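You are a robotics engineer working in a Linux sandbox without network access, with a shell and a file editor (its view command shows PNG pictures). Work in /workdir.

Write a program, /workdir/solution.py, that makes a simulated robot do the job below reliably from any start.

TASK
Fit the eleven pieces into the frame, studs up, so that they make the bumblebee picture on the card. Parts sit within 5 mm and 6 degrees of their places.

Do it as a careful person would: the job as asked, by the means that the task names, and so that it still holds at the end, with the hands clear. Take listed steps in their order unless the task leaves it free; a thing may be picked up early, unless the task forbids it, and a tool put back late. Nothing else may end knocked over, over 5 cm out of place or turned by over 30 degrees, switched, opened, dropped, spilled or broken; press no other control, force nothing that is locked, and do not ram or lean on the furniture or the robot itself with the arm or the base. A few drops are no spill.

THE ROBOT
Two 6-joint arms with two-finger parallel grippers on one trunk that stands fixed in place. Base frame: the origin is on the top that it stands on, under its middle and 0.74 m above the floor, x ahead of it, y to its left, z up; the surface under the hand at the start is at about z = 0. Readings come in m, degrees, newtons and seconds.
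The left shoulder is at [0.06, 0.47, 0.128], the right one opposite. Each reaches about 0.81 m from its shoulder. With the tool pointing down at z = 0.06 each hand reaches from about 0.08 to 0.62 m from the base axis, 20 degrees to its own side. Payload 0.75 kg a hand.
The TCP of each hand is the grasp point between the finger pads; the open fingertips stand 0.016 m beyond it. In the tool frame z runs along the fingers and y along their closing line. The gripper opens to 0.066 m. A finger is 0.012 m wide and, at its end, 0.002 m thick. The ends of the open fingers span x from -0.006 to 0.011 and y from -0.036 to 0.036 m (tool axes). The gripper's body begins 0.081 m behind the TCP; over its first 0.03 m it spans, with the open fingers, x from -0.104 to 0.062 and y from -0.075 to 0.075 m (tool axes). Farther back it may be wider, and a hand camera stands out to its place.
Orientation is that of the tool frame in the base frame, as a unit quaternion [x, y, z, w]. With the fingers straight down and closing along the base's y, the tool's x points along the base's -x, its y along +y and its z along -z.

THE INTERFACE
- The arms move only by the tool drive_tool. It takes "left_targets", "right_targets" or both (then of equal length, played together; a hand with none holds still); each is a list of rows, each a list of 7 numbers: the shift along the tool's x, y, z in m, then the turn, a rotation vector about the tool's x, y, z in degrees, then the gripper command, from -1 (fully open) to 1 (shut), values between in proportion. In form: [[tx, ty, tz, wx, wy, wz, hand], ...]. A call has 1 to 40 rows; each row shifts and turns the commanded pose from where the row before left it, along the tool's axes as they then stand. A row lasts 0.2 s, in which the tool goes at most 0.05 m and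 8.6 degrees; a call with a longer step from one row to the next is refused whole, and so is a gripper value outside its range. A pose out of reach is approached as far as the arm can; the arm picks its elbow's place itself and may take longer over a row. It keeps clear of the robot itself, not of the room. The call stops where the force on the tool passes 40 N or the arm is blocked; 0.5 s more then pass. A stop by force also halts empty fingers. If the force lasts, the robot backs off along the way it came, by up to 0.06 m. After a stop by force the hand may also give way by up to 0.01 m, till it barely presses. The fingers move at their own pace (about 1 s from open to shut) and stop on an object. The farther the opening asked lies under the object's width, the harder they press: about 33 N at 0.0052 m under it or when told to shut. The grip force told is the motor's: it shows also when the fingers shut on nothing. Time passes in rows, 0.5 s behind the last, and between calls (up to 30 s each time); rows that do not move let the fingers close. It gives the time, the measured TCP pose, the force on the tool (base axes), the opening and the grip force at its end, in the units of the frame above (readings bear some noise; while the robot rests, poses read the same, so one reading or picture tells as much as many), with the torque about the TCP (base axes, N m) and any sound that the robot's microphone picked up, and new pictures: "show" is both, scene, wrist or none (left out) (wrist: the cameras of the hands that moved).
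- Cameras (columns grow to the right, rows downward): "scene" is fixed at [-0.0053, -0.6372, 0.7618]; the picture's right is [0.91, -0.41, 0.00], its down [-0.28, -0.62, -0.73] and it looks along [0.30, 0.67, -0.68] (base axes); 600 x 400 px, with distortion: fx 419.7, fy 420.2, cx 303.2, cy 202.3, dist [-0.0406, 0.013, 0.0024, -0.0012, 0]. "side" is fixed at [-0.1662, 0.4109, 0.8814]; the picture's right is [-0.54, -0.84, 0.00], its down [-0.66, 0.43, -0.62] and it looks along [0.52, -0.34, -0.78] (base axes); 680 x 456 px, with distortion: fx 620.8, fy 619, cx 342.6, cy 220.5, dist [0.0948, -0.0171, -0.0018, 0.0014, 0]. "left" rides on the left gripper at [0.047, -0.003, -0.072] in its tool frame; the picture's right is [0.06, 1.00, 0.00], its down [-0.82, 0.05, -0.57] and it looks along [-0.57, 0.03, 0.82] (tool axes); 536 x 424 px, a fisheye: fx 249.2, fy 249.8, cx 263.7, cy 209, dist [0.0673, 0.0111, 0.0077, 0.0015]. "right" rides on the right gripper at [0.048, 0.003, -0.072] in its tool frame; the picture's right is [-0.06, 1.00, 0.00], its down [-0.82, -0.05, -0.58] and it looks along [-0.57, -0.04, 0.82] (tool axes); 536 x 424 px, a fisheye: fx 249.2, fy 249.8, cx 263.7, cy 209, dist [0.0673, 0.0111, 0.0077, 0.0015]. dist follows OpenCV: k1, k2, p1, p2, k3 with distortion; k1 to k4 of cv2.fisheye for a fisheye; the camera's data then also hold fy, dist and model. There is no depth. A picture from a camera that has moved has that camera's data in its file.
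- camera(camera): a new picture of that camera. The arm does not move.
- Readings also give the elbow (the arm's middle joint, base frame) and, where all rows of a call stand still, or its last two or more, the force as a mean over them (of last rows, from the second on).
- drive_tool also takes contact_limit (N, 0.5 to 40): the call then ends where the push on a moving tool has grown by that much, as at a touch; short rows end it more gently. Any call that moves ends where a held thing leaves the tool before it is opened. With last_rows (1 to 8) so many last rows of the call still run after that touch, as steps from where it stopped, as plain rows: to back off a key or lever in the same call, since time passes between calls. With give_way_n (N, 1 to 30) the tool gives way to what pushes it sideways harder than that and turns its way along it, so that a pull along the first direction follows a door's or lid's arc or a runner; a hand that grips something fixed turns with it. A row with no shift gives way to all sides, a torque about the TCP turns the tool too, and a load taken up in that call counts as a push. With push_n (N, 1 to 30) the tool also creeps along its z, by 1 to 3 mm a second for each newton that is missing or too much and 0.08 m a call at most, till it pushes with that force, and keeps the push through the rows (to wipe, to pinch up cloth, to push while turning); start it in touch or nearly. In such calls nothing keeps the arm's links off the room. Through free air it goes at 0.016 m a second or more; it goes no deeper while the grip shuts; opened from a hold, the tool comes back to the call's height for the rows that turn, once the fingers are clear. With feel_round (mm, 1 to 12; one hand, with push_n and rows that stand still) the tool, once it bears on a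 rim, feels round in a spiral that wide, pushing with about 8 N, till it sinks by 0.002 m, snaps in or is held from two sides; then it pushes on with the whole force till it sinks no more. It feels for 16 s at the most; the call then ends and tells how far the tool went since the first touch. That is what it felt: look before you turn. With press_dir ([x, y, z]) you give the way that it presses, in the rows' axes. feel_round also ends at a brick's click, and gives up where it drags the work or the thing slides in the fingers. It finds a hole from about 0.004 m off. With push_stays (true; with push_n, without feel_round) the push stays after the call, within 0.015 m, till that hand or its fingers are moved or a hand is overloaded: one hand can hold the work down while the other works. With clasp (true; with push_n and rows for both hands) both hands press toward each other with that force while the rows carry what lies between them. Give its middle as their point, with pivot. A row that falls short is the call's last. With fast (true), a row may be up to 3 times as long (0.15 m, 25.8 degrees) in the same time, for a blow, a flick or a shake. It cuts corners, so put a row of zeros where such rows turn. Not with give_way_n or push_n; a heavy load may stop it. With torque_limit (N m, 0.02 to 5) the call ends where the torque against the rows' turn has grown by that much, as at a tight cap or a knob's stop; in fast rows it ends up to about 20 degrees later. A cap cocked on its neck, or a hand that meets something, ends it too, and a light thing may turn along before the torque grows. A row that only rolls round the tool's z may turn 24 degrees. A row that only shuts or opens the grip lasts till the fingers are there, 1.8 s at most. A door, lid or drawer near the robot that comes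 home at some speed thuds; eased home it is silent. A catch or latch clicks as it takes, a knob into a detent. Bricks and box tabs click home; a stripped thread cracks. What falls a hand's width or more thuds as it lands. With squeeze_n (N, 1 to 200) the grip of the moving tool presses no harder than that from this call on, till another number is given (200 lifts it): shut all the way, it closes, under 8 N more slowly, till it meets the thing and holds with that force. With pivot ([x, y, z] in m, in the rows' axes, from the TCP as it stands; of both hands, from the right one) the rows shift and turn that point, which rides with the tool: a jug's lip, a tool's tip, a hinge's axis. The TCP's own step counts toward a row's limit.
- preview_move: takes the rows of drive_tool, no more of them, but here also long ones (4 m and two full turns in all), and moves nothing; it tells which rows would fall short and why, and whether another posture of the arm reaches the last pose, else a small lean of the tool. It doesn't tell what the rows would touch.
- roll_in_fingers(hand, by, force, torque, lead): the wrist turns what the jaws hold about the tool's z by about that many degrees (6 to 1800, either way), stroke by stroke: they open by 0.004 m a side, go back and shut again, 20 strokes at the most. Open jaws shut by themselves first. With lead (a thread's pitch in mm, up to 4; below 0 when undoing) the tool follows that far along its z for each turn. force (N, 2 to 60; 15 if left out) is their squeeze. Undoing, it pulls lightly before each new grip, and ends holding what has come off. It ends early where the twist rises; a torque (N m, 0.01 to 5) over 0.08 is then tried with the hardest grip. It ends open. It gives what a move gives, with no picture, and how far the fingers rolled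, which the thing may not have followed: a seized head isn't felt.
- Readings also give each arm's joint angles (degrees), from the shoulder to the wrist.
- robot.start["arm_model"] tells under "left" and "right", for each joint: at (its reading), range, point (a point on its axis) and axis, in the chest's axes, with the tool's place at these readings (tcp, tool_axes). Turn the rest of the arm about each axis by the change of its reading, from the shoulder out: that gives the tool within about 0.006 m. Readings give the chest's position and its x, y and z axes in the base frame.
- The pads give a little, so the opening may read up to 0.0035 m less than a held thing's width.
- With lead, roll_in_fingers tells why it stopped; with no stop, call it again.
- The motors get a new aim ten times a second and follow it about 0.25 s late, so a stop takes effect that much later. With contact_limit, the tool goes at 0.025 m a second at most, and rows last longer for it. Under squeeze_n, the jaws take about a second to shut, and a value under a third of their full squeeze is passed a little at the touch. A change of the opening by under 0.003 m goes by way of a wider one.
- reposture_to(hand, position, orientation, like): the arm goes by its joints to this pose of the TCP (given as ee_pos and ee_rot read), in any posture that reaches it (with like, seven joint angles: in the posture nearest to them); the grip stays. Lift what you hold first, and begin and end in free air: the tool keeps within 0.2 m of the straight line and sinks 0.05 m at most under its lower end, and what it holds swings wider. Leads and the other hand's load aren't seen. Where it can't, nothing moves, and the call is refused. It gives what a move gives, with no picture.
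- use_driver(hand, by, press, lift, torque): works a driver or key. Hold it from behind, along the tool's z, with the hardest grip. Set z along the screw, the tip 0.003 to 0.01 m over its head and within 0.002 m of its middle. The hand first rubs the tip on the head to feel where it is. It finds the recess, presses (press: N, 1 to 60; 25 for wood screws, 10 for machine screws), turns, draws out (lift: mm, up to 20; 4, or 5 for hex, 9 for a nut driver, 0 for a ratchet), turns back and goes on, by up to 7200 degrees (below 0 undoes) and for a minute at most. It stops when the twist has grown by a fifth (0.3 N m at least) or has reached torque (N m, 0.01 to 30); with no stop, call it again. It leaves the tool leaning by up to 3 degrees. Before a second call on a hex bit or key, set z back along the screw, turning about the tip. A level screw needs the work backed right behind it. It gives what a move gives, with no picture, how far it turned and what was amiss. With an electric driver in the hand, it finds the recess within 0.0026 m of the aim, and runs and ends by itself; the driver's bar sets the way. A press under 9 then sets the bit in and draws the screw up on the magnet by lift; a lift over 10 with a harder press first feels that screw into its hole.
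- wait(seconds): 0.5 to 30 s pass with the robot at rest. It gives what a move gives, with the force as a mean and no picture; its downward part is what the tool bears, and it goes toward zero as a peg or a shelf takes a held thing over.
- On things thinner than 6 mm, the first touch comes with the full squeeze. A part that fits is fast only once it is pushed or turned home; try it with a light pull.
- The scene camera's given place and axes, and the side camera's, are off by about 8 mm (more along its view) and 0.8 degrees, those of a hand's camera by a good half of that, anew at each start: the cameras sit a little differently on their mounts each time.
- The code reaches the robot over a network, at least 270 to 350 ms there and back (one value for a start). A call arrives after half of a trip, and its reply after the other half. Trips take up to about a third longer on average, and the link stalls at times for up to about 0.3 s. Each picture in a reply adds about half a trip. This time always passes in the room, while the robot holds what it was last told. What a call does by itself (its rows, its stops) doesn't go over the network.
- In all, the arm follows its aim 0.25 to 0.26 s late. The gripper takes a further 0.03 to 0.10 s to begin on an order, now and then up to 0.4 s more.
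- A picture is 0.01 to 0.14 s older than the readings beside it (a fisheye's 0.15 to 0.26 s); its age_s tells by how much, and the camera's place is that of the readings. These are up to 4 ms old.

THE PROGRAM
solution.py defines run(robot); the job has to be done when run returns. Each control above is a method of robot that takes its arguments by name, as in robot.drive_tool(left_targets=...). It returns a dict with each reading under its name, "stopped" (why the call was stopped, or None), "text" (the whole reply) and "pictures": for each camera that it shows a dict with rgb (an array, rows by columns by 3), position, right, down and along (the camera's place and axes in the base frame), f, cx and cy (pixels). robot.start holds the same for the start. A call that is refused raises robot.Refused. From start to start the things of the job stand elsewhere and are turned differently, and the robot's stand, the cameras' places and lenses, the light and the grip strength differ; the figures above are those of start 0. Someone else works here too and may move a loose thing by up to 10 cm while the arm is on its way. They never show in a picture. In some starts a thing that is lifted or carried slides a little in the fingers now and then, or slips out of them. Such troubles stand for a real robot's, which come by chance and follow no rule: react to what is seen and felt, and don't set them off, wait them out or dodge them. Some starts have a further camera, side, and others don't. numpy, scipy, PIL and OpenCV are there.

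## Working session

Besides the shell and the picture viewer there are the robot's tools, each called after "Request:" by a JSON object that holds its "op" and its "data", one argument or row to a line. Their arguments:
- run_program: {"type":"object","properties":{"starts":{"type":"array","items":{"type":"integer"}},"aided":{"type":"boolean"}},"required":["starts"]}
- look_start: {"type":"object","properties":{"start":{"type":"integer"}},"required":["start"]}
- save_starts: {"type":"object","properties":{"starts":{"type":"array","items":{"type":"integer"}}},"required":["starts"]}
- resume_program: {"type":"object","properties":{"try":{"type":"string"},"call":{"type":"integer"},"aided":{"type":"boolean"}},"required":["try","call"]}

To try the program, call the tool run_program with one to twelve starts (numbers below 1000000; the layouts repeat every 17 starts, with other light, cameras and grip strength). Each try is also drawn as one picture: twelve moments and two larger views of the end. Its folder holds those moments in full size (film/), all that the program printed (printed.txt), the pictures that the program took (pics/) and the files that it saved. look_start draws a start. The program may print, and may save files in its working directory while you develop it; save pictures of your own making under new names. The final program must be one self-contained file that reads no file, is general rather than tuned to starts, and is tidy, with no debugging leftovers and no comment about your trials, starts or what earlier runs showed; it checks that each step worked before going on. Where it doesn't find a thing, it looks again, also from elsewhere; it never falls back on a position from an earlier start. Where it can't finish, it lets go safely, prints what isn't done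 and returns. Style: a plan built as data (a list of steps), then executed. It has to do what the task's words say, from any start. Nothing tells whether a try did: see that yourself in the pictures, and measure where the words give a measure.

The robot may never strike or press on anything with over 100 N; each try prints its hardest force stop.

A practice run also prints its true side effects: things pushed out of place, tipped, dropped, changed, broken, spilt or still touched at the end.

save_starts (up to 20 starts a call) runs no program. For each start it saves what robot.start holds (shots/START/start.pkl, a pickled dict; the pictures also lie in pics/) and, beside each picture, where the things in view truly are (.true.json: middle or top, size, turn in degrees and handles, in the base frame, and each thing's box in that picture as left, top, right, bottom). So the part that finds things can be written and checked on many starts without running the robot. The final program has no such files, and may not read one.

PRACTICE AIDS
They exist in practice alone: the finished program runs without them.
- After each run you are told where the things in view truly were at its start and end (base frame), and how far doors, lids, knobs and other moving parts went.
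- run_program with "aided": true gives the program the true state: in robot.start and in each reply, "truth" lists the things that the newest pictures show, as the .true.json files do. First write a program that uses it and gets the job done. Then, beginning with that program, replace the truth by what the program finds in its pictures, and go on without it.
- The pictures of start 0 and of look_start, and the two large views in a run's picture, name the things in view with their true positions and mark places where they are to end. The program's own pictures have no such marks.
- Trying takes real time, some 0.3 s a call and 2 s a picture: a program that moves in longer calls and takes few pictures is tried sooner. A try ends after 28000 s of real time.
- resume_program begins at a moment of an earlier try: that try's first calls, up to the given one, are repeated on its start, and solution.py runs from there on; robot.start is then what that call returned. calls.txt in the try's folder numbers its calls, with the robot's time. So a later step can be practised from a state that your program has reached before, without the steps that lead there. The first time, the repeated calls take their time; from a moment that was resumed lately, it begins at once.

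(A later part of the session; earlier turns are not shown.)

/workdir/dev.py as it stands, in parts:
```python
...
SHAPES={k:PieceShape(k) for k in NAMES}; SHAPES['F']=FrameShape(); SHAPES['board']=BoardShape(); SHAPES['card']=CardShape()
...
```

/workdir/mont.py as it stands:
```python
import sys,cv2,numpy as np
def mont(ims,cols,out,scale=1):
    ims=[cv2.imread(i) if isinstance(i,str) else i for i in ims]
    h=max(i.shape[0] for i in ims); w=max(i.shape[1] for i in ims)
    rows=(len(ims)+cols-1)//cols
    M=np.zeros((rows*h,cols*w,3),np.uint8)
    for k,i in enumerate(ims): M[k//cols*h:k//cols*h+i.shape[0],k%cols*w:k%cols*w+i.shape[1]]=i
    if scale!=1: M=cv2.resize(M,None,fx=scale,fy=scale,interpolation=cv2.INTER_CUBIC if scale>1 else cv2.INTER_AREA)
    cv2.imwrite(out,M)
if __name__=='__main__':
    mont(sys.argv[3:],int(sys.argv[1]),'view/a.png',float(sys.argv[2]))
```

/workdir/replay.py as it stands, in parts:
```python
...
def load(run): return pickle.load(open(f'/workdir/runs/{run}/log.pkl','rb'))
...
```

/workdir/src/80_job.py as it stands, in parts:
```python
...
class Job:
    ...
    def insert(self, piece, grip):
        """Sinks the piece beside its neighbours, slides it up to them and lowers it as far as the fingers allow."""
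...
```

```bash
cd /workdir && sed -n '21,32p;129,160p;299,336p;425,440p' runs/011_start32/trace.txt | cut -c1-260
```

```text
  93.2 PLAN P left w47 at [0. 0.] tilt -0 lean 0 cost 0.0 open 65 card 154 from [346. 196.   8. 180.   0.] home
 100.7   look#16 l F246/267 H79/82 P121/122 M!5/6 N115/116 hand moved [ 1.6 -2.5 -0.7]  2.0s
 105.1     reach z36: 1 steps, miss [ 0.5  0.   0.5  0.2 -0.   0. ]
 105.1   look#17 l F231/258 H50/50 P121/123 N72/74 hand moved [ 0.3 -0.2 -0.1]  1.4s
 108.0     reach z21: 1 steps, miss [ 0.6  0.   0.5  0.2 -0.   0. ]
 110.0     grip 0 -> 46.3 32.1
 112.7     reach z40: 1 steps, miss [ 0.2 -0.4  0.  -0.1 -0.  -0.2]
 113.7   look#18 l F189/218 H84/86 P125/125 M!6/8 N60/67 hand moved [0.2 0.1 0.3]  held [0.5 0.  0.3 0.  0.2 0. ] 2.2s
 117.3 TROUBLE the left arm did not get there: stopped in row 5 (left hand): the held thing left the tool; the commanded pose is now the measured one
 118.5     grip 9 -> 7.9 0.0
 122.7   look#19 l F104/108 H90/92 P134/136 M63/66 B53/54 N164/164 hand moved [ 0.2 -0.1  0.3]  1.9s
 122.7 PLAN P left w47 at [0. 0.] tilt -0 lean 0 cost 0.0 open 65 card 125 from [361. 179.  10. 164.   0.] home
 393.6 PLAN T right w23 at [0. 0.] tilt -20 lean 0 cost 0.0 open 41 card 39 from [ 440. -240.    8.  164.    0.] home
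 410.3   look#57 r F32/49 G!10/12 T115/135 M44/46 B50/61 hand moved [-0.8  2.4  2.2]  2.2s
 415.3     reach z35: 1 steps, miss [-0.5 -0.6  0.3 -0.2 -0.3  0.2]
 415.3   look#58 r F!18/18 T126/140 hand moved [-0.3 -0.2 -0.4]  1.4s
 418.3     reach z20: 1 steps, miss [-0.2  0.4  0.5 -0.3  0.3 -0. ]
 419.7     grip 0 -> 22.1 31.8
 422.4     reach z40: 1 steps, miss [ 1.1  0.7  0.8  0.2 -0.2 -0.2]
 423.4   look#59 r F42/44 G!16/16 T119/119 M29/39 hand moved [-0.1  0.3  0.4]  held [-0.   0.1 -0.5 -0.2 -0.2 -0.1] 1.6s
 427.8   look#60 r F127/133 S87/90 P!5/5 T94/94 O!8/9 M69/69 B85/85 N!12/12 hand moved [ 2.1 -1.9 -0.4]  off [-3.5 -0.5 56.4 -0.5  0.2  0.1] true [-3.  -0.5 55.   0. ] held [-0.7  0.1 -2.8 -0.  -0.2 -0.1] 2.0s
 427.8     entry [-3.4  5.2] room 3.5
 433.8     reach z40: 2 steps, miss [-0.3 -1.3 -1.5 -0.6 -0.3 -0.1]
 433.8   look#61 r F100/106 S29/31 P61/65 T89/92 O20/23 M62/63 B52/52 N23/26 hand moved [ 0.2 -0.1 -0.3]  off [-2.4 -2.8 20.1 -0.3  0.6 -0.2] true [-2.1 -2.5 19.   0. ] held [-0.7  0.1 -2.7  0.  -0.2 -0.1] 1.5s
 437.6 TROUBLE staged drop
 438.9     grip 9 -> 8.0 0.1
 441.5     reach z74: 1 steps, miss [ 0.5  0.  -0.1  0.  -0.1  0. ]
 446.0   look#62 r F120/129 P86/89 O102/116 M96/96 B132/132 N111/112 hand moved [-0.6  0.3 -0.1]  MISSING T true [374. -27.  17.  93.   0.] 2.7s
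 449.0   look#63 r F127/141 P97/97 O112/136 M96/96 B120/120 N51/51 hand moved [ 0.5 -1.2 -1. ]  MISSING T true [374. -27.  17.  93.   0.] 3.0s
 458.6   look#64 l F129/139 H90/104 P105/108 O119/137 M87/91 B132/134 N110/110 hand moved [-0.1 -0.8 -1.3]  MISSING T true [374. -27.  17.  93.   0.] 3.4s
 461.8   look#65 l F129/143 P98/98 O119/140 M98/98 B128/128 N59/59 hand moved [ 0.1  0.7 -0.7]  MISSING T true [374. -27.  17.  93.   0.] 2.7s
 470.9   look#66 r F66/67 L104/108 P!6/6 T!14/29 O76/78 M72/73 B127/129 N75/76 hand moved [-0.8  0.7  0.5]  MISSING T true [374. -27.  17.  93.   0.] 2.0s
 473.5   look#67 r F217/225 S32/33 G97/102 P86/86 O102/124 M92/92 B92/93 N56/56 hand moved [-1.7  1.2 -0.5]  MISSING T true [374. -27.  17.  93.   0.] 2.7s
 481.9   look#68 l F108/108 H118/132 P!14/14 T!12/24 O61/65 M73/73 B127/128 N123/123 hand moved [ 1.1 -1.8  1.4]  MISSING T true [374. -27.  17.  93.   0.] 2.1s
 484.5   look#69 l F206/215 H43/43 P112/113 O111/124 M39/39 B54/56 N116/116 hand moved [-1.6  0.7  0.9]  MISSING T true [374. -27.  17.  93.   0.] 3.9s
 493.6   look#70 r F98/104 C151/165 S115/115 G151/158 T54/85 O62/78 M64/68 B75/85 N!18/19 hand moved [ 2.1  2.6 -0.1]  off [ 2.3  5.9 -8.6  0.  -0.   0.2] true [ 0.2 16.3 -1.  -1. ] 2.8s
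 493.6 NOGRIP T [384. -25.   9.  94.   0.]
 493.6 NUDGE T right start in piece [-36.   25.5  11. ] slant 0 stroke [17.2  1.1  0. ]
 501.1   look#71 r F111/134 O27/29 M94/94 B95/97 hand moved [-0.2 -1.   2.8]  MISSING T true [374. -27.  17.  93.   0.] 2.3s
 501.1 TROUBLE the straight piece does not show
 505.8   look#72 r F138/147 P99/101 O114/135 M92/92 B130/130 N110/110 hand moved [-0.2  0.1  0. ]  MISSING T true [374. -27.  17.  93.   0.] 2.8s
 508.8   look#73 r F153/167 P92/93 O110/132 M90/94 B115/117 N38/38 hand moved [-0.1 -1.3 -1.2]  MISSING T true [374. -27.  17.  93.   0.] 3.1s
 518.2   look#74 l F134/146 H90/103 P116/117 O114/135 M84/87 B133/135 N106/106 hand moved [ 0.6  0.4 -0.9]  MISSING T true [374. -27.  17.  93.   0.] 2.7s
 521.3   look#75 l F156/169 P95/98 O118/141 M97/97 B123/128 N48/48 hand moved [ 1.4  1.2 -1. ]  MISSING T true [374. -27.  17.  93.   0.] 2.7s
1169.7 PLAN G right w47 at [12.  0.] tilt 30 lean 0 cost 0.0 open 65 card 59 from [ 249. -338.   10.  111.    1.] home
1177.2   look#186 r G150/162 hand moved [2.2 2.7 3.8]  1.4s
1181.9     reach z36: 1 steps, miss [-0.1  1.4  0.7  0.3 -0.3 -0.2]
1181.9   look#187 r G156/163 hand moved [-0.3 -0.2  0.1]  1.3s
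1185.0     reach z21: 1 steps, miss [ 0.8  0.8 -0.4 -0.6  0.2  0.6]
1186.9     grip 0 -> 46.5 31.8
1189.6     reach z40: 1 steps, miss [ 0.9 -0.7  0.4 -0.1 -0.1  0.1]
1190.7   look#188 r G140/142 hand moved [-0.  0.  0.]  held [ 0.4  0.1  0.6  0.2 -0.3 -0.5] 1.6s
1194.6   look#189 r F179/207 C133/140 S101/106 G119/135 P92/93 O!6/8 M38/41 B!16/17 N100/100 hand moved [ 4.4 -1.6 -1.4]  off [-4.3 -2.3 61.1 -0.8  0.2 -0.2] true [-4.4 -2.3 60.   0. ] held [ 0.3  0.   1.   0.5 -0.5 -0.3] 2.0s
1194.6     entry [-2.4  8.8] room 3.0
1204.7     reach z40: 4 steps, miss [ 0.7 -1.3  1.   0.   0.8  0. ]
1204.7   look#190 r F154/210 C92/101 S106/109 G133/135 P96/96 O!14/14 M!10/10 B!3/3 N110/110 hand moved [-0.3 -0.5 -0.1]  off [-4.5  8.6 22.8  0.7  1.2 -0.1] true [-4.7  8.7 21.   0. ] held [ 0.4  0.   0.9  0.5  0.6 -0.1] 2.4s
1207.9     reach z40: 1 steps, miss [-0.2 -0.2  1.  -0.5  0.7  0. ]
1207.9   look#191 r F156/209 C94/101 S102/105 G133/135 P97/97 O!14/14 M!11/11 B!1/1 N107/107 hand moved [ 0.2 -0.   0.1]  off [-2.7  8.8 22.8  0.9  0.5  0. ] true [-2.7  8.6 22.   0. ] held [ 0.4  0.1  0.9  0.4  0.7 -0.2] 3.2s
1213.3     reach z31: 2 steps, miss [-0.7  2.7  3.8  0.9 -0.5  0.5]
1213.3   look#192 r F122/173 C57/64 S100/103 G128/136 P92/93 O!14/14 M!11/11 B!1/1 N102/102 hand moved [ 0.3 -0.4 -0.1]  off [-2.3  8.7 18.7 -1.9  8.8  0.5] true [-1.7  8.5 10.   0. ] held [ 0.8 -0.   1.3  1.4 10.3  0.6] 2.3s
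1213.3     entry [-1.7  8.8] room 3.0
1217.0     reach z40: 1 steps, miss [-0.3 -0.1  0.7  0.2 -0.1  0. ]
1217.0   look#193 r F97/133 C74/78 S79/84 G125/130 P94/95 O!11/12 B!1/1 N97/97 hand moved [ 0.8 -0.   0.3]  off [-2.   8.3 22.7 -0.2  0.1 -0.2] true [-1.7  8.5 22.   0. ] held [ 0.8  0.   1.3  1.2 10.5  0.5] 2.4s
1222.2     reach z31: 2 steps, miss [-0.6  1.6  2.3 -0.5 -0.5  0.5]
1222.2   look#194 r F101/135 C55/60 S88/91 G129/137 P95/95 O!14/14 B!1/1 N94/95 hand moved [ 0.2 -0.2 -0.1]  off [-2.7  8.9 17.5 -0.9 13.   1.6] true [-1.7  8.5  6.   2. ] held [ 1.4  0.1  1.1  1.  23.   1.5] 2.5s
1222.2     entry [-1.7  8.8] room 3.0
1231.3     reach z40: 4 steps, miss [-1.6  0.6 -0.1  0.  -0.4  0.4]
1231.3   look#195 r F88/117 C60/61 S55/59 G122/129 P85/86 T!0/20 O!3/3 N80/80 hand moved [ 2.  -0.4  0.5]  off [-1.7  8.4 22.3 -0.6  0.6  0.1] true [-1.7  8.5 21.   0. ] held [ 1.4  0.1  1.1  0.8 23.5  1.4] 1.7s
1235.8     reach z31: 2 steps, miss [ 0.1  2.2  2.5  0.2 -0.9  0.1]
1235.8   look#196 r F92/117 C46/46 S54/59 G118/121 P83/84 T!7/13 O!6/6 B!1/1 N80/80 hand moved [ 0.1 -0.3 -0.2]  off [-2.2  8.6 17.6 -0.2 11.8  0.6] true [-0.7  8.5  7.   1. ] held [ 1.8  0.1  0.9 -0.  35.5  1.5] 2.0s
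1235.8     entry [-1.7  8.8] room 3.0
1246.5     reach z40: 4 steps, miss [ 9.6 -4.2  9.9 -0.   1.7 -1.9]
1246.5   look#197 r F61/81 C28/28 S21/27 G117/117 P52/53 T!0/7 N71/71 hand moved [ 2.2 -1.   0.9]  off [-7.9 -2.5 32.7  1.6  0.7 -2.3] true [-8.5 -3.  31.  -2. ] held [ 1.8  0.2  1.  -0.2 36.3  1.3] 1.9s
1250.5 TROUBLE the right arm did not get there: stopped in row 7 (right hand): the force on the tool passed its limit at 41 N (the readings are from after the stop); the commanded pose is now the measured one
1251.6     grip 0 -> 46.5 31.8
1255.7   look#198 r F28/28 C102/123 S72/72 G109/123 M23/26 B!2/14 hand moved [-2.9 -2.3 -5.6]  3.1s
1262.7     reach z30: 2 steps, miss [-2.2 -0.8 -6.1 -1.3  0.7 -0.1]
1264.3     reach z21: 1 steps, miss [-1.5 -1.5 -0.8 -0.2  0.  -0.1]
1265.6     grip 55 -> 55.0 0.2
1268.3     reach z36: 1 steps, miss [-1.5 -4.3 -9.  -1.3  0.6 -0. ]
1275.1   look#199 r F149/160 S80/81 G129/152 P21/21 O33/42 M78/81 B77/84 hand moved [-1.8  1.3  1.9]  3.1s
1275.1 PLAN G left w47 at [24. 12.] tilt 10 lean 0 cost 0.6 open 65 card 48 from [238. -64.  10.  91.   0.] home
1593.5 PLAN S left w47 at [0. 0.] tilt 10 lean 0 cost 0.0 open 65 card 41 from [ 219.   52.   10. -180.    0.] home
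1600.4   look#236 l F33/33 C148/166 S102/102 hand moved [-0.3 -0.5 -0.5]  1.5s
1604.5     reach z36: 1 steps, miss [-0.1  0.5 -1.9  0.  -0.2  0.4]
1604.5   look#237 l F!1/1 C155/166 S102/104 hand moved [ 0.5 -0.3 -0.4]  1.4s
1610.6     reach z21: 3 steps, miss [-0.  -0.4  0.3  0.9  0.6  0. ]
1612.6     grip 0 -> 46.0 31.9
1615.2     reach z42: 1 steps, miss [ 1.   1.4  0.2  0.4  0.1 -0.1]
1616.3   look#238 l F22/22 C94/100 S72/73 hand moved [0.  0.6 0.4]  held [ 0.3 -0.  -0.5  1.1 -1.   0.1] 1.6s
1622.6 TROUBLE the left arm did not get there: stopped in row 19 (left hand): the held thing left the tool; the commanded pose is now the measured one
1623.8     grip 9 -> 7.9 0.1
1626.5   look#239 l F123/130 L78/81 G110/115 P71/71 T24/36 O85/103 M!7/8 B105/108 N111/111 hand moved [ 0.3  0.3 -0.7]  MISSING S true [239.  20.   9. -53.   0.] 2.5s
1629.6   look#240 l F90/94 L75/75 G103/117 P50/51 O61/86 B66/92 N75/78 hand moved [0.7 0.2 0.1]  MISSING S true [239.  20.   9. -53.   0.] 4.8s
1642.1   look#241 r F97/100 H24/24 L79/83 G106/115 P54/54 T65/70 O91/101 M45/46 B91/92 N73/73 hand moved [-1.1  1.2 -0.2]  MISSING S true [239.  20.   9. -53.   0.] 2.8s
1645.4   look#242 r F71/77 L44/44 G98/102 P52/54 T68/75 O73/79 M26/29 B50/50 N78/81 hand moved [ 1.6 -1.3 -0.9]  MISSING S true [239.  20.   9. -53.   0.] 2.8s
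1655.4   look#243 l F177/178 H47/47 L49/49 G100/108 P67/67 T70/101 O97/98 M30/31 B61/64 N118/118 hand moved [-1.  -0.6  0.2]  MISSING S true [239.  20.   9. -53.   0.] 3.0s
1658.8   look#244 l F88/89 H54/60 C131/141 L79/79 G95/116 P66/68 O64/96 M!15/26 B65/82 N101/102 hand moved [-0.3 -0.2 -0. ]  MISSING S true [239.  20.   9. -53.   0.] 4.1s
```

View /workdir/runs/011_start32/film.png

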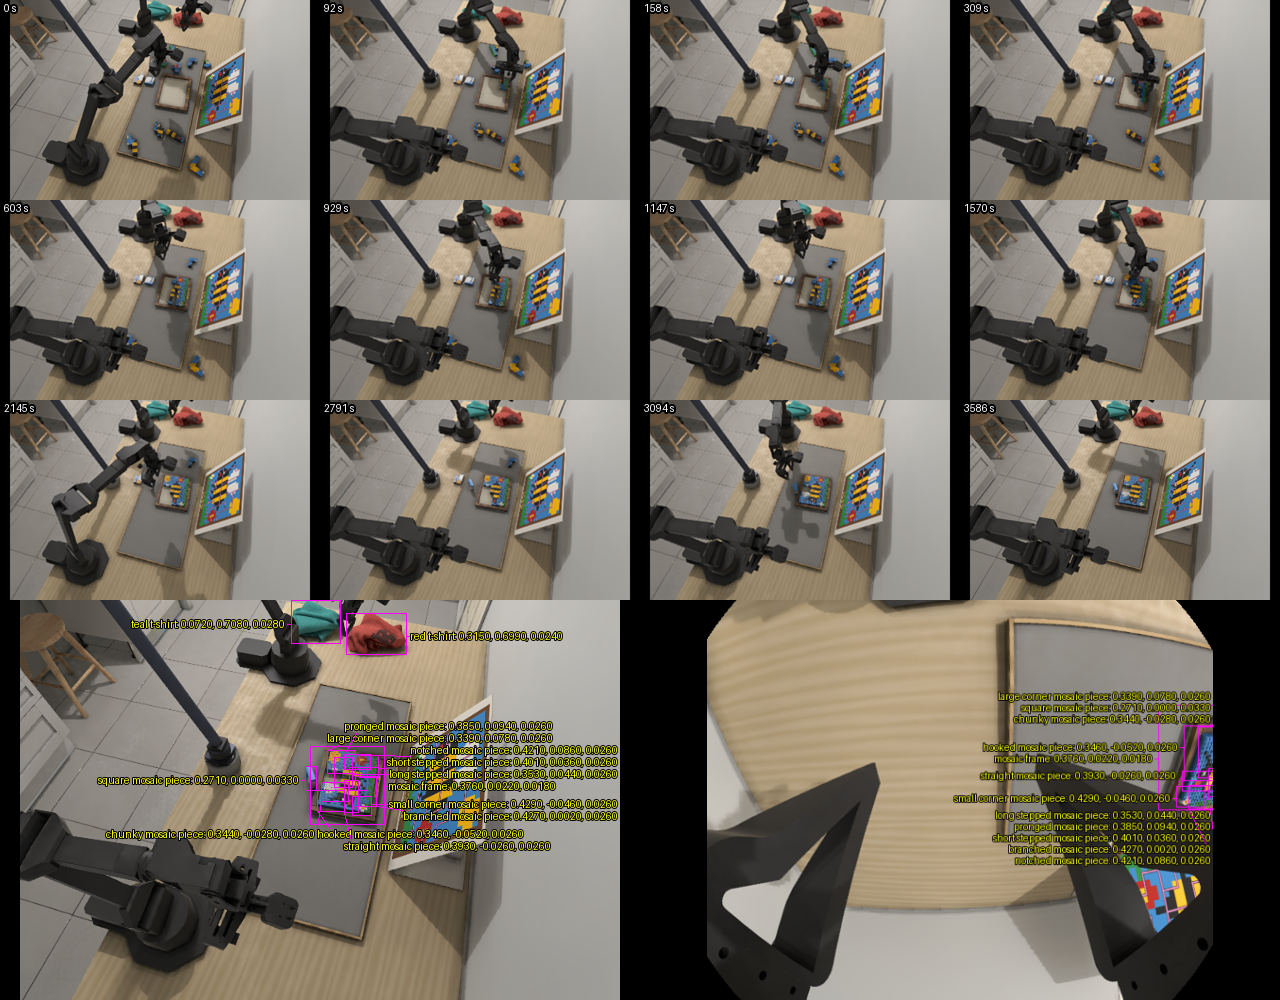

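```bash
cd /workdir && export OMP_NUM_THREADS=1 && python mont.py 3 0.75 runs/011_start32/ov/{062,063,070,239,241,243}.jpg
```

```text
(no output)
```

View /workdir/view/a.png

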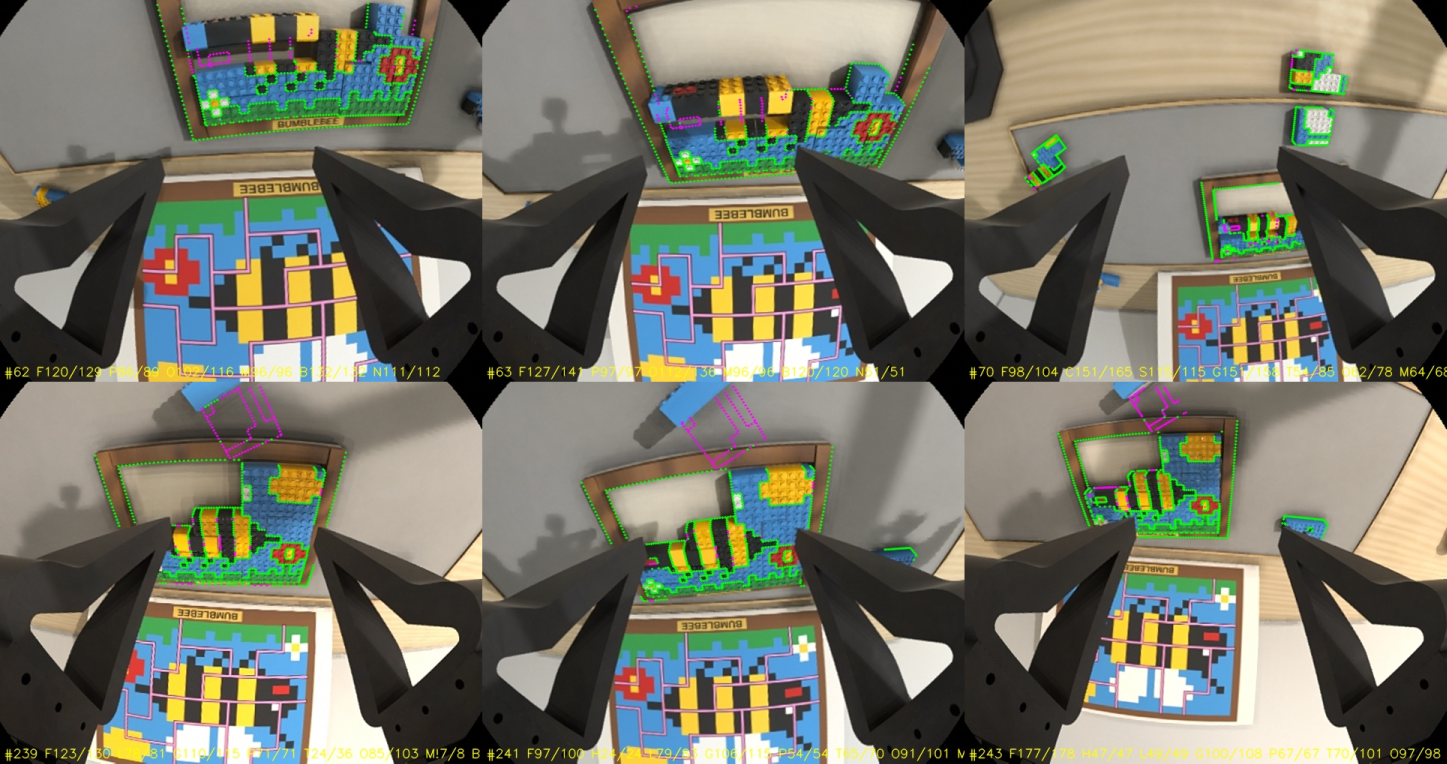

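```bash
cd /workdir && grep -n -E "PLAN S|TROUBLE" runs/011_start31/trace.txt | cut -c1-170 | head -12; grep -m6 "MISSING S" runs/011_start31/trace.txt | cut -c1-200; echo; grep -n -E "PLAN S|TROUBLE|NUDGE" runs/011_start25/trace.txt | cut -c1-170 | head -32; grep -m4 "MISSING S" runs/011_start25/trace.txt | cut -c1-200; echo; awk '$1<700' runs/011_start19/trace.txt | grep -E "PLAN|TROUBLE|MISSING|FAULTS|grip 0" | cut -c1-200 | head -48
```

```text
116: 364.5 TROUBLE staged drop
122: 383.2 TROUBLE the fingers have no room beside the straight piece
126: 393.6 TROUBLE the straight piece is not where it was seen before
172: 515.7 TROUBLE staged drop
195: 569.5 PLAN S left w47 at [0. 0.] tilt 30 lean 0 cost 0.0 open 65 card 84 from [464. 346.  11.  61.   0.] home
207: 612.5 TROUBLE staged drop
229: 712.7 TROUBLE the square piece is nowhere to be seen
250: 811.9 TROUBLE the square piece is nowhere to be seen
271: 911.2 TROUBLE the square piece is nowhere to be seen
292:1012.1 TROUBLE the square piece is nowhere to be seen
313:1112.8 TROUBLE the square piece is nowhere to be seen
334:1215.3 TROUBLE the square piece is nowhere to be seen
 617.4   look#89 l F83/150 L96/96 G92/105 P!8/8 T!6/7 O!1/2 hand moved [-1.2 -1.2 -1. ]  MISSING S true [510.  52.  -1. -89.   0.] 2.6s
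 620.0   look#90 l F135/155 L78/80 G97/105 P31/31 T71/78 O!9/11 hand moved [ 0.9  1.2 -1.4]  MISSING S true [510.  52.  -1. -89.   0.] 2.8s
 622.9   look#91 l F131/151 L81/85 G96/105 P37/37 T60/65 O!14/15 hand moved [-0.1 -0.4  0.8]  MISSING S true [510.  52.  -1. -89.   0.] 2.1s
 630.5   look#92 r F90/108 L63/65 G96/98 P27/27 T!15/15 O!18/18 hand moved [-0.1  0.8  0.4]  MISSING S true [510.  52.  -1. -89.   0.] 2.0s
 638.5   look#93 l F214/227 L25/26 G57/63 P74/74 T91/95 O94/95 M90/93 B132/137 N96/98 hand moved [ 0.9  0.9 -0.1]  MISSING S true [510.  52.  -1. -89.   0.] 2.5s
 647.2   look#94 r F99/122 S!7/12 L54/60 G64/65 P68/68 T63/70 O92/95 M82/83 B129/130 N83/83 hand moved [-0.4  2.2  1. ]  MISSING S true [510.  52.  -1. -89.   0.] 2.9s

69: 200.5 TROUBLE the branched piece is not where it was seen before
84: 245.4 TROUBLE staged drop
96: 284.8 TROUBLE staged drop
177: 491.9 PLAN S right w47 at [12.  0.] tilt 10 lean 0 cost 0.0 open 65 card 35 from [111. -40.   0.  -7.   0.] home
189: 534.2 TROUBLE staged drop
213: 655.9 TROUBLE the square piece is nowhere to be seen
236: 769.6 TROUBLE the square piece is nowhere to be seen
259: 880.8 TROUBLE the square piece is nowhere to be seen
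282: 994.3 TROUBLE the square piece is nowhere to be seen
305:1108.2 TROUBLE the square piece is nowhere to be seen
318:1174.8 NUDGE S right start in piece [-37.5 -12.   13. ] slant 0 stroke [-9.7 10.4  0. ]
320:1186.6 TROUBLE the square piece does not show
343:1323.3 TROUBLE the square piece is nowhere to be seen
356:1395.3 NUDGE S right start in piece [-37.5 -12.   13. ] slant 0 stroke [-9.7 10.4  0. ]
358:1405.2 TROUBLE the square piece does not show
381:1542.2 TROUBLE the square piece is nowhere to be seen
394:1610.7 NUDGE S right start in piece [-37.5 -12.   13. ] slant 0 stroke [-9.7 10.4  0. ]
396:1619.9 TROUBLE the square piece does not show
409:1698.1 NUDGE S right start in piece [-37.5 -12.   13. ] slant 0 stroke [-9.7 10.4  0. ]
411:1709.1 TROUBLE the square piece does not show
447:1827.3 TROUBLE staged drop
476:1930.5 PLAN S right w47 at [0. 0.] tilt -0 lean 0 cost 0.0 open 65 card 130 from [237. -99.   6. 156.   0.] home
 541.0   look#82 r F147/170 G95/112 P62/69 T87/91 O96/100 M!2/2 B79/79 N94/94 hand moved [-0.2  1.2 -0.6]  MISSING S true [287. -42.  16. 138.   0.] 4.0s
 545.1   look#83 r F160/184 L62/69 G77/95 P73/74 T51/55 O36/40 M!6/6 B!12/12 N97/97 hand moved [ 1.2 -2.  -0.2]  MISSING S true [287. -42.  16. 138.   0.] 3.0s
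 555.3   look#84 l F162/178 L20/31 G87/100 P71/71 T93/98 O97/102 M45/45 B83/83 N115/115 hand moved [-1.6  0.4  0.1]  MISSING S true [287. -42.  16. 138.   0.] 3.2s
 558.4   look#85 l F84/100 L50/54 G77/94 P71/71 T68/71 O27/29 M30/31 B23/23 N94/95 hand moved [ 1.4  1.2 -0.3]  MISSING S true [287. -42.  16. 138.   0.] 2.7s

   0.0 FAULTS {np.str_('G'): ('route', 0.77), np.str_('P'): ('at', np.float64(14.0), np.float64(2.0), 60, -3), np.str_('B'): ('at', np.float64(6.0), np.float64(6.0), 22, 0), 'H': ('at', -4, 4, 12.5, 0
  28.1 PLAN N left w23 at [  0. -12.] tilt 10 lean 0 cost 0.0 open 41 card 34 from [ 90. 290.   3. -54.   0.] home
  54.0     grip 0 -> 22.1 27.5
  63.6 TROUBLE the left arm did not get there: stopped in row 16 (left hand): the held thing left the tool; the commanded pose is now the measured one
  66.3 PLAN N left w23 at [  0. -12.] tilt -10 lean 0 cost 0.0 open 41 card 76 from [173. 185.  10.  10.   0.] home
  82.6     grip 0 -> 22.0 27.3
 108.0 PLAN P left w47 at [0. 0.] tilt -0 lean 0 cost 0.0 open 65 card 130 from [244. 198.  11.  98.   0.] home
 122.5     grip 0 -> 46.4 27.2
 136.1 TROUBLE staged drop
 143.6 PLAN P left w47 at [0. 0.] tilt -0 lean 0 cost 0.0 open 65 card 94 from [336. 116.  32. 105.   0.] home
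 151.3 TROUBLE the pronged piece is not where it was seen before
 155.1 PLAN P left w47 at [0. 0.] tilt -0 lean 0 cost 0.0 open 65 card 154 from [341. 118.  32. 105.  23.] home
 174.7     grip 0 -> 46.4 27.0
 210.1 PLAN O right w47 at [0. 0.] tilt 20 lean 0 cost 0.0 open 65 card 135 from [ 337. -189.    6.  -38.    0.] home
 237.5     grip 0 -> 46.3 26.2
 270.8 PLAN B left w47 at [-12.   0.] tilt 30 lean 0 cost 0.0 open 65 card 55 from [484. 282.   0.  95.   0.] home
 296.9     grip 0 -> 46.0 26.4
 315.6 TROUBLE staged drop
 316.7     grip 0 -> 20.7 26.8
 320.8 TROUBLE the left arm did not get there: stopped in row 6 (left hand): the held thing left the tool; the commanded pose is now the measured one
 327.9 PLAN B right w23 at [-12.  12.] tilt 20 lean 0 cost 0.2 open 41 card 128 from [297.  -7.  33.  55.  41.] home
 354.9     grip 0 -> 22.1 27.0
 362.9 TROUBLE the right arm did not get there: stopped in row 7 (right hand): the held thing left the tool; the commanded pose is now the measured one
 370.0   look#55 r F153/154 L!15/15 P103/103 T99/113 M101/101 N141/142 hand moved [-0.5 -0.7  0.1]  MISSING B true [326.   1.  17.  76.   0.] 2.4s
 372.5   look#56 r F172/173 P122/122 O72/75 M84/84 N113/118 hand moved [0.2 1.6 1.1]  MISSING B true [326.   1.  17.  76.   0.] 3.2s
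 381.7   look#57 l F167/168 P108/108 T46/69 M109/109 N137/139 hand moved [-0.1 -0.9  0.6]  MISSING B true [326.   1.  17.  76.   0.] 2.3s
 384.1   look#58 l F160/161 P120/120 O61/65 M76/77 N111/115 hand moved [ 2.1  2.3 -0.9]  MISSING B true [326.   1.  17.  76.   0.] 2.4s
 393.3   look#59 r F299/301 L138/139 G38/38 P111/113 T110/112 O176/182 M84/85 N132/134 hand moved [-1.4  1.2  2.3]  MISSING B true [326.   1.  17.  76.   0.] 4.0s
 396.2   look#60 r F53/53 T134/147 B!2/2 N23/23 hand moved [ 1.9 -0.8 -0.2]  MISSING B true [326.   1.  17.  76.   0.] 2.3s
 403.9   look#61 l F274/277 L33/34 P118/118 T86/103 O139/148 M124/125 N143/144 hand moved [-2.8 -1.9  0.7]  MISSING B true [326.   1.  17.  76.   0.] 2.7s
 406.9   look#62 l F56/57 H93/101 M33/33 N30/30 hand moved [ 0.4  0.9 -0.2]  MISSING B true [326.   1.  17.  76.   0.] 2.6s
 415.0   look#63 r F136/136 S93/95 G136/136 T46/47 O38/38 N28/32 hand moved [-0.4  1.9  2.3]  MISSING B true [326.   1.  17.  76.   0.] 3.4s
 424.0   look#64 l F157/163 S!18/18 G158/182 P126/126 O171/178 M92/94 N119/129 hand moved [1.2 0.  0.4]  MISSING B true [326.   1.  17.  76.   0.] 3.2s
 431.9   look#65 r F250/253 L101/101 G120/129 P78/90 T138/159 O129/144 N93/98 hand moved [-0.1 -0.1  1. ]  MISSING B true [326.   1.  17.  76.   0.] 1.9s
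 437.0   look#66 l F198/200 H120/128 P105/105 O132/153 M116/116 N96/97 hand moved [-2.2 -1.9  0.7]  MISSING B true [326.   1.  17.  76.   0.] 3.4s
 442.8   look#67 r F36/36 L!2/2 T127/143 B!0/4 hand moved [ 0.4 -0.8  0.1]  MISSING B true [326.   1.  17.  76.   0.] 1.7s
 447.8   look#68 l F44/44 H148/148 P!4/4 M95/95 N84/84 hand moved [-0.3 -0.5 -0.4]  MISSING B true [326.   1.  17.  76.   0.] 2.8s
 453.1   look#69 r F55/55 C47/48 S46/56 L128/132 G114/124 T147/159 O38/38 hand moved [0.2 0.9 0.8]  MISSING B true [326.   1.  17.  76.   0.] 1.6s
 457.0   look#70 r  hand moved [0. 0. 0.]  MISSING B true [326.   1.  17.  76.   0.] 1.8s
 461.8   look#71 r F!14/14 C100/100 L149/153 G164/166 T137/140 hand moved [-1.8 -0.6  0.6]  MISSING B true [326.   1.  17.  76.   0.] 2.8s
 468.8   look#72 l F31/38 S114/115 P45/47 M102/104 N42/44 hand moved [ 1.  -1.3 -0.2]  MISSING B true [326.   1.  17.  76.   0.] 2.1s
 471.3   look#73 l F21/21 H121/131 S103/104 M111/112 N!1/1 hand moved [-1.1 -0.   0.1]  MISSING B true [326.   1.  17.  76.   0.] 2.2s
 475.3   look#74 l H118/118 hand moved [-0.1  2.2 -0. ]  MISSING B true [326.   1.  17.  76.   0.] 1.9s
 480.2   look#75 r L147/154 G!11/11 T99/119 hand moved [ 0.7 -3.1  0. ]  MISSING B true [326.   1.  17.  76.   0.] 1.6s
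 483.8   look#76 l F36/48 H111/115 M83/84 hand moved [-0.5 -2.2  0.2]  MISSING B true [326.   1.  17.  76.   0.] 2.1s
 483.8 TROUBLE the branched piece is nowhere to be seen
 488.9   look#77 l F164/164 P104/104 T44/54 M110/110 N136/137 hand moved [ 4.9  1.9 -0.4]  MISSING B true [326.   1.  17.  76.   0.] 2.7s
 491.5   look#78 l F161/162 P118/119 O62/68 M76/77 N108/109 hand moved [ 0.1  1.5 -1.5]  MISSING B true [326.   1.  17.  76.   0.] 2.4s
```

```bash
cd /workdir && export OMP_NUM_THREADS=1 && ls runs/011_start19/ov | head -3; python mont.py 3 0.75 runs/011_start31/ov/{092,093,094}.jpg runs/011_start25/ov/{082,083,085}.jpg runs/011_start19/ov/{051,054,055}.jpg; sed -n '/315.6 TROUBLE/,/362.9 TROUBLE/p' runs/011_start19/trace.txt | cut -c1-230
```

```text
009.jpg
010.jpg
011.jpg
 315.6 TROUBLE staged drop
 316.7     grip 0 -> 20.7 26.8
 320.8 TROUBLE the left arm did not get there: stopped in row 6 (left hand): the held thing left the tool; the commanded pose is now the measured one
 322.0     grip 9 -> 9.9 0.1
 327.9   look#51 l F226/230 L62/63 G!6/6 P60/60 O118/134 M40/40 B117/129 N70/72 hand moved [-2.2  0.2 -3.1]  3.1s
 327.9 PLAN B right w23 at [-12.  12.] tilt 20 lean 0 cost 0.2 open 41 card 128 from [297.  -7.  33.  55.  41.] home
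 342.3   look#52 r F148/159 S70/70 G25/26 P124/124 O120/135 M110/113 B185/186 N154/154 hand moved [-0.3  0.  -0.3]  2.1s
 347.3     reach z63: 1 steps, miss [ 1.1 -0.1  0.  -0.1 -0.  -0.3]
 347.3   look#53 r F88/96 G!13/13 P104/105 O56/69 B163/168 N88/88 hand moved [ 0.4  0.2 -0.5]  1.8s
 353.5     reach z48: 3 steps, miss [ 0.7  1.   0.7  0.3 -1.1 -0.6]
 354.9     grip 0 -> 22.1 27.0
 357.5     reach z69: 1 steps, miss [ 0.   0.5 -0.5  0.3 -0.2  0.1]
 358.6   look#54 r F76/79 G!14/14 P94/94 O55/59 M97/107 B144/145 N95/96 hand moved [-0.2 -0.   0.2]  held [-0.5  0.  -0.6  0.8  0.8 -0.2] 1.8s
 362.9 TROUBLE the right arm did not get there: stopped in row 7 (right hand): the held thing left the tool; the commanded pose is now the measured one
```

View /workdir/view/a.png

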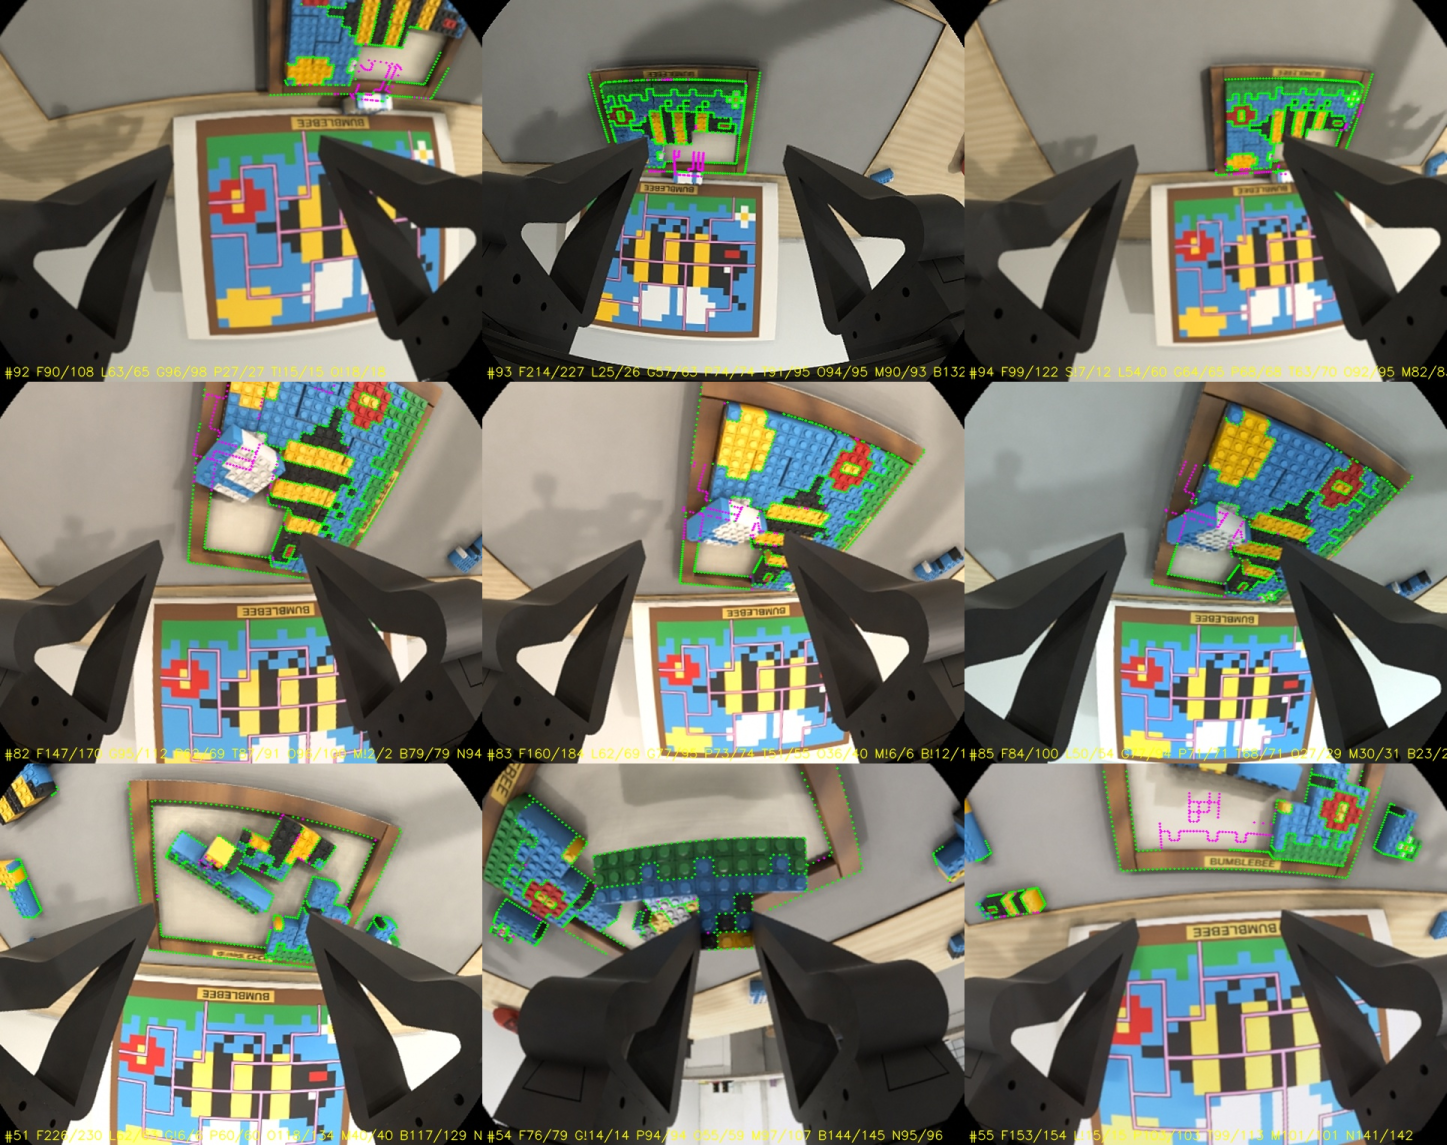

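```bash
cd /workdir && export OMP_NUM_THREADS=1 && cp -r src old/src_011
cat > ex.py <<'E'
from replay import *
out={}
for run,ns in (('011_start32',[*range(62,71),*range(239,262)]),('011_start31',range(89,110)),('011_start25',range(82,104)),('011_start19',[*range(51,77),26,27,28,29])):
    log=load(run); out[run]=[log[0]]+[e for e in log if e['tag']=='pic' and e['n'] in ns]
    print(run,len(out[run]))
pickle.dump(out,open('tumbled.pkl','wb'))
e=[e for e in out['011_start32'][1:] if e['n']==241][0]
for t in e['raw']:
    if 'square' in t['name'] or 'straight' in t['name']: print(t)
E
python ex.py; ls -la tumbled.pkl; rm -rf runs/011_start19/log.pkl runs/011_start19/pics
```

```text
011_start32 33
011_start31 22
011_start25 23
011_start19 31
{'name': 'square mosaic piece', 'centre': [0.239, 0.02, 0.033], 'size': [0.047, 0.047, 0.018], 'yaw': -53.0, 'tilt': 90, 'foot_top_z': [0.009, 0.056]}
{'name': 'straight mosaic piece', 'centre': [0.392, -0.026, 0.026], 'size': [0.095, 0.023, 0.018], 'yaw': 92.0, 'tilt': 180, 'foot_top_z': [0.017, 0.035]}
-rw-r--r-- 1 agent agent 84461623 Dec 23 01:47 tumbled.pkl
```

```bash
cd /workdir && export OMP_NUM_THREADS=1 && cat > ex2.py <<'E'
from replay import *
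log=load('011_start32'); P=[e for e in log if e['tag']=='pic']
last=None
for e in P:
    t=[t.get('tilt',0) for t in e['raw'] if 'straight' in t['name']]
    if t and t!=last: print(e['n'],t); last=t
ims=[]
for n in (63,208,210,240,241,430):
    e=[e for e in P if e['n']==n][0]; ims.append(cv2.resize(e['pic']['rgb'][:260,60:476,::-1],None,fx=1.7,fy=1.7,interpolation=cv2.INTER_CUBIC))
mont(ims,2,'view/a.png')
D=pickle.load(open('tumbled.pkl','rb')); D['011_start32']+=[e for e in P if 200<=e['n']<=238 or e['n']>=424 and e['n']<440]; pickle.dump(D,open('tumbled.pkl','wb'))
E
python ex2.py; python - <<'E'
import sys; sys.path.insert(0,'/workdir')
from dev import *
for k in NAMES:
    print(k); print('\n'.join(''.join(' bgrywk'[c] for c in r) for r in SHAPES[k].colours.T[::-1][1:-1]))
E
```

```text
1 [0]
59 [1]
60 [0]
61 [1]
62 [90]
190 [91]
191 [90]
192 [91]
193 [90]
194 [91]
195 [90]
196 [91]
197 [90]
205 [91]
206 [90]
209 [91]
210 [99]
211 [106]
212 [119]
213 [179]
214 [180]
H
 bbbbbb 
 bbbbbb 
 bbbbbw 
 bkb    
 bbk    
 bbb    
 bbb    
 bbk    
 bkk    
C
    bbb 
    www 
    www 
 bbwwww 
 bbbwww 
 kbbbww 
 kkkyyk 
 kkkyyk 
 wkkyyk 
S
 bbbbbb 
 bbbwww 
 wbwwww 
 wbwwww 
 wbwwww 
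 wbwwwb 
L
 bbbbyyyyb 
 bbbyyyyyy 
 wbbyyyyyy 
       yyb 
       bbb 
       bbb 
       bbb 
       bbb 
       bbb 
G
       wbbbyy 
       bbbbbb 
       bbbbbb 
 kyykkyybb    
 kyykkyykb    
 kyykkyykk    
P
 bbb    
 bbb    
 bbb    
 kkbbbb 
 bbrrrb 
 brryrr 
 brr    
 bbr    
 bbb    
T
 bkkkkkyykkyy 
 bkrrkkyykkyy 
 bbkkkkyykkyy 
O
    kkyykk 
    kkyykk 
    kkyykb 
 kyykky    
 bkbbkb    
 kbbkbb    
M
 bbbbbk 
 bbbbbb 
 bwbbbb 
 wyw    
 gwg    
 ggg    
B
    yyk       
    bkb       
    kbb       
 bbbbbbbbbbbb 
 gbgggbggbggg 
 gggggggggggg 
N
 ybb   yrr 
 bbb   rrb 
 bbb   gbb 
 bgbbgbgbg 
 bgggggggg 
 ggggggggg 
```

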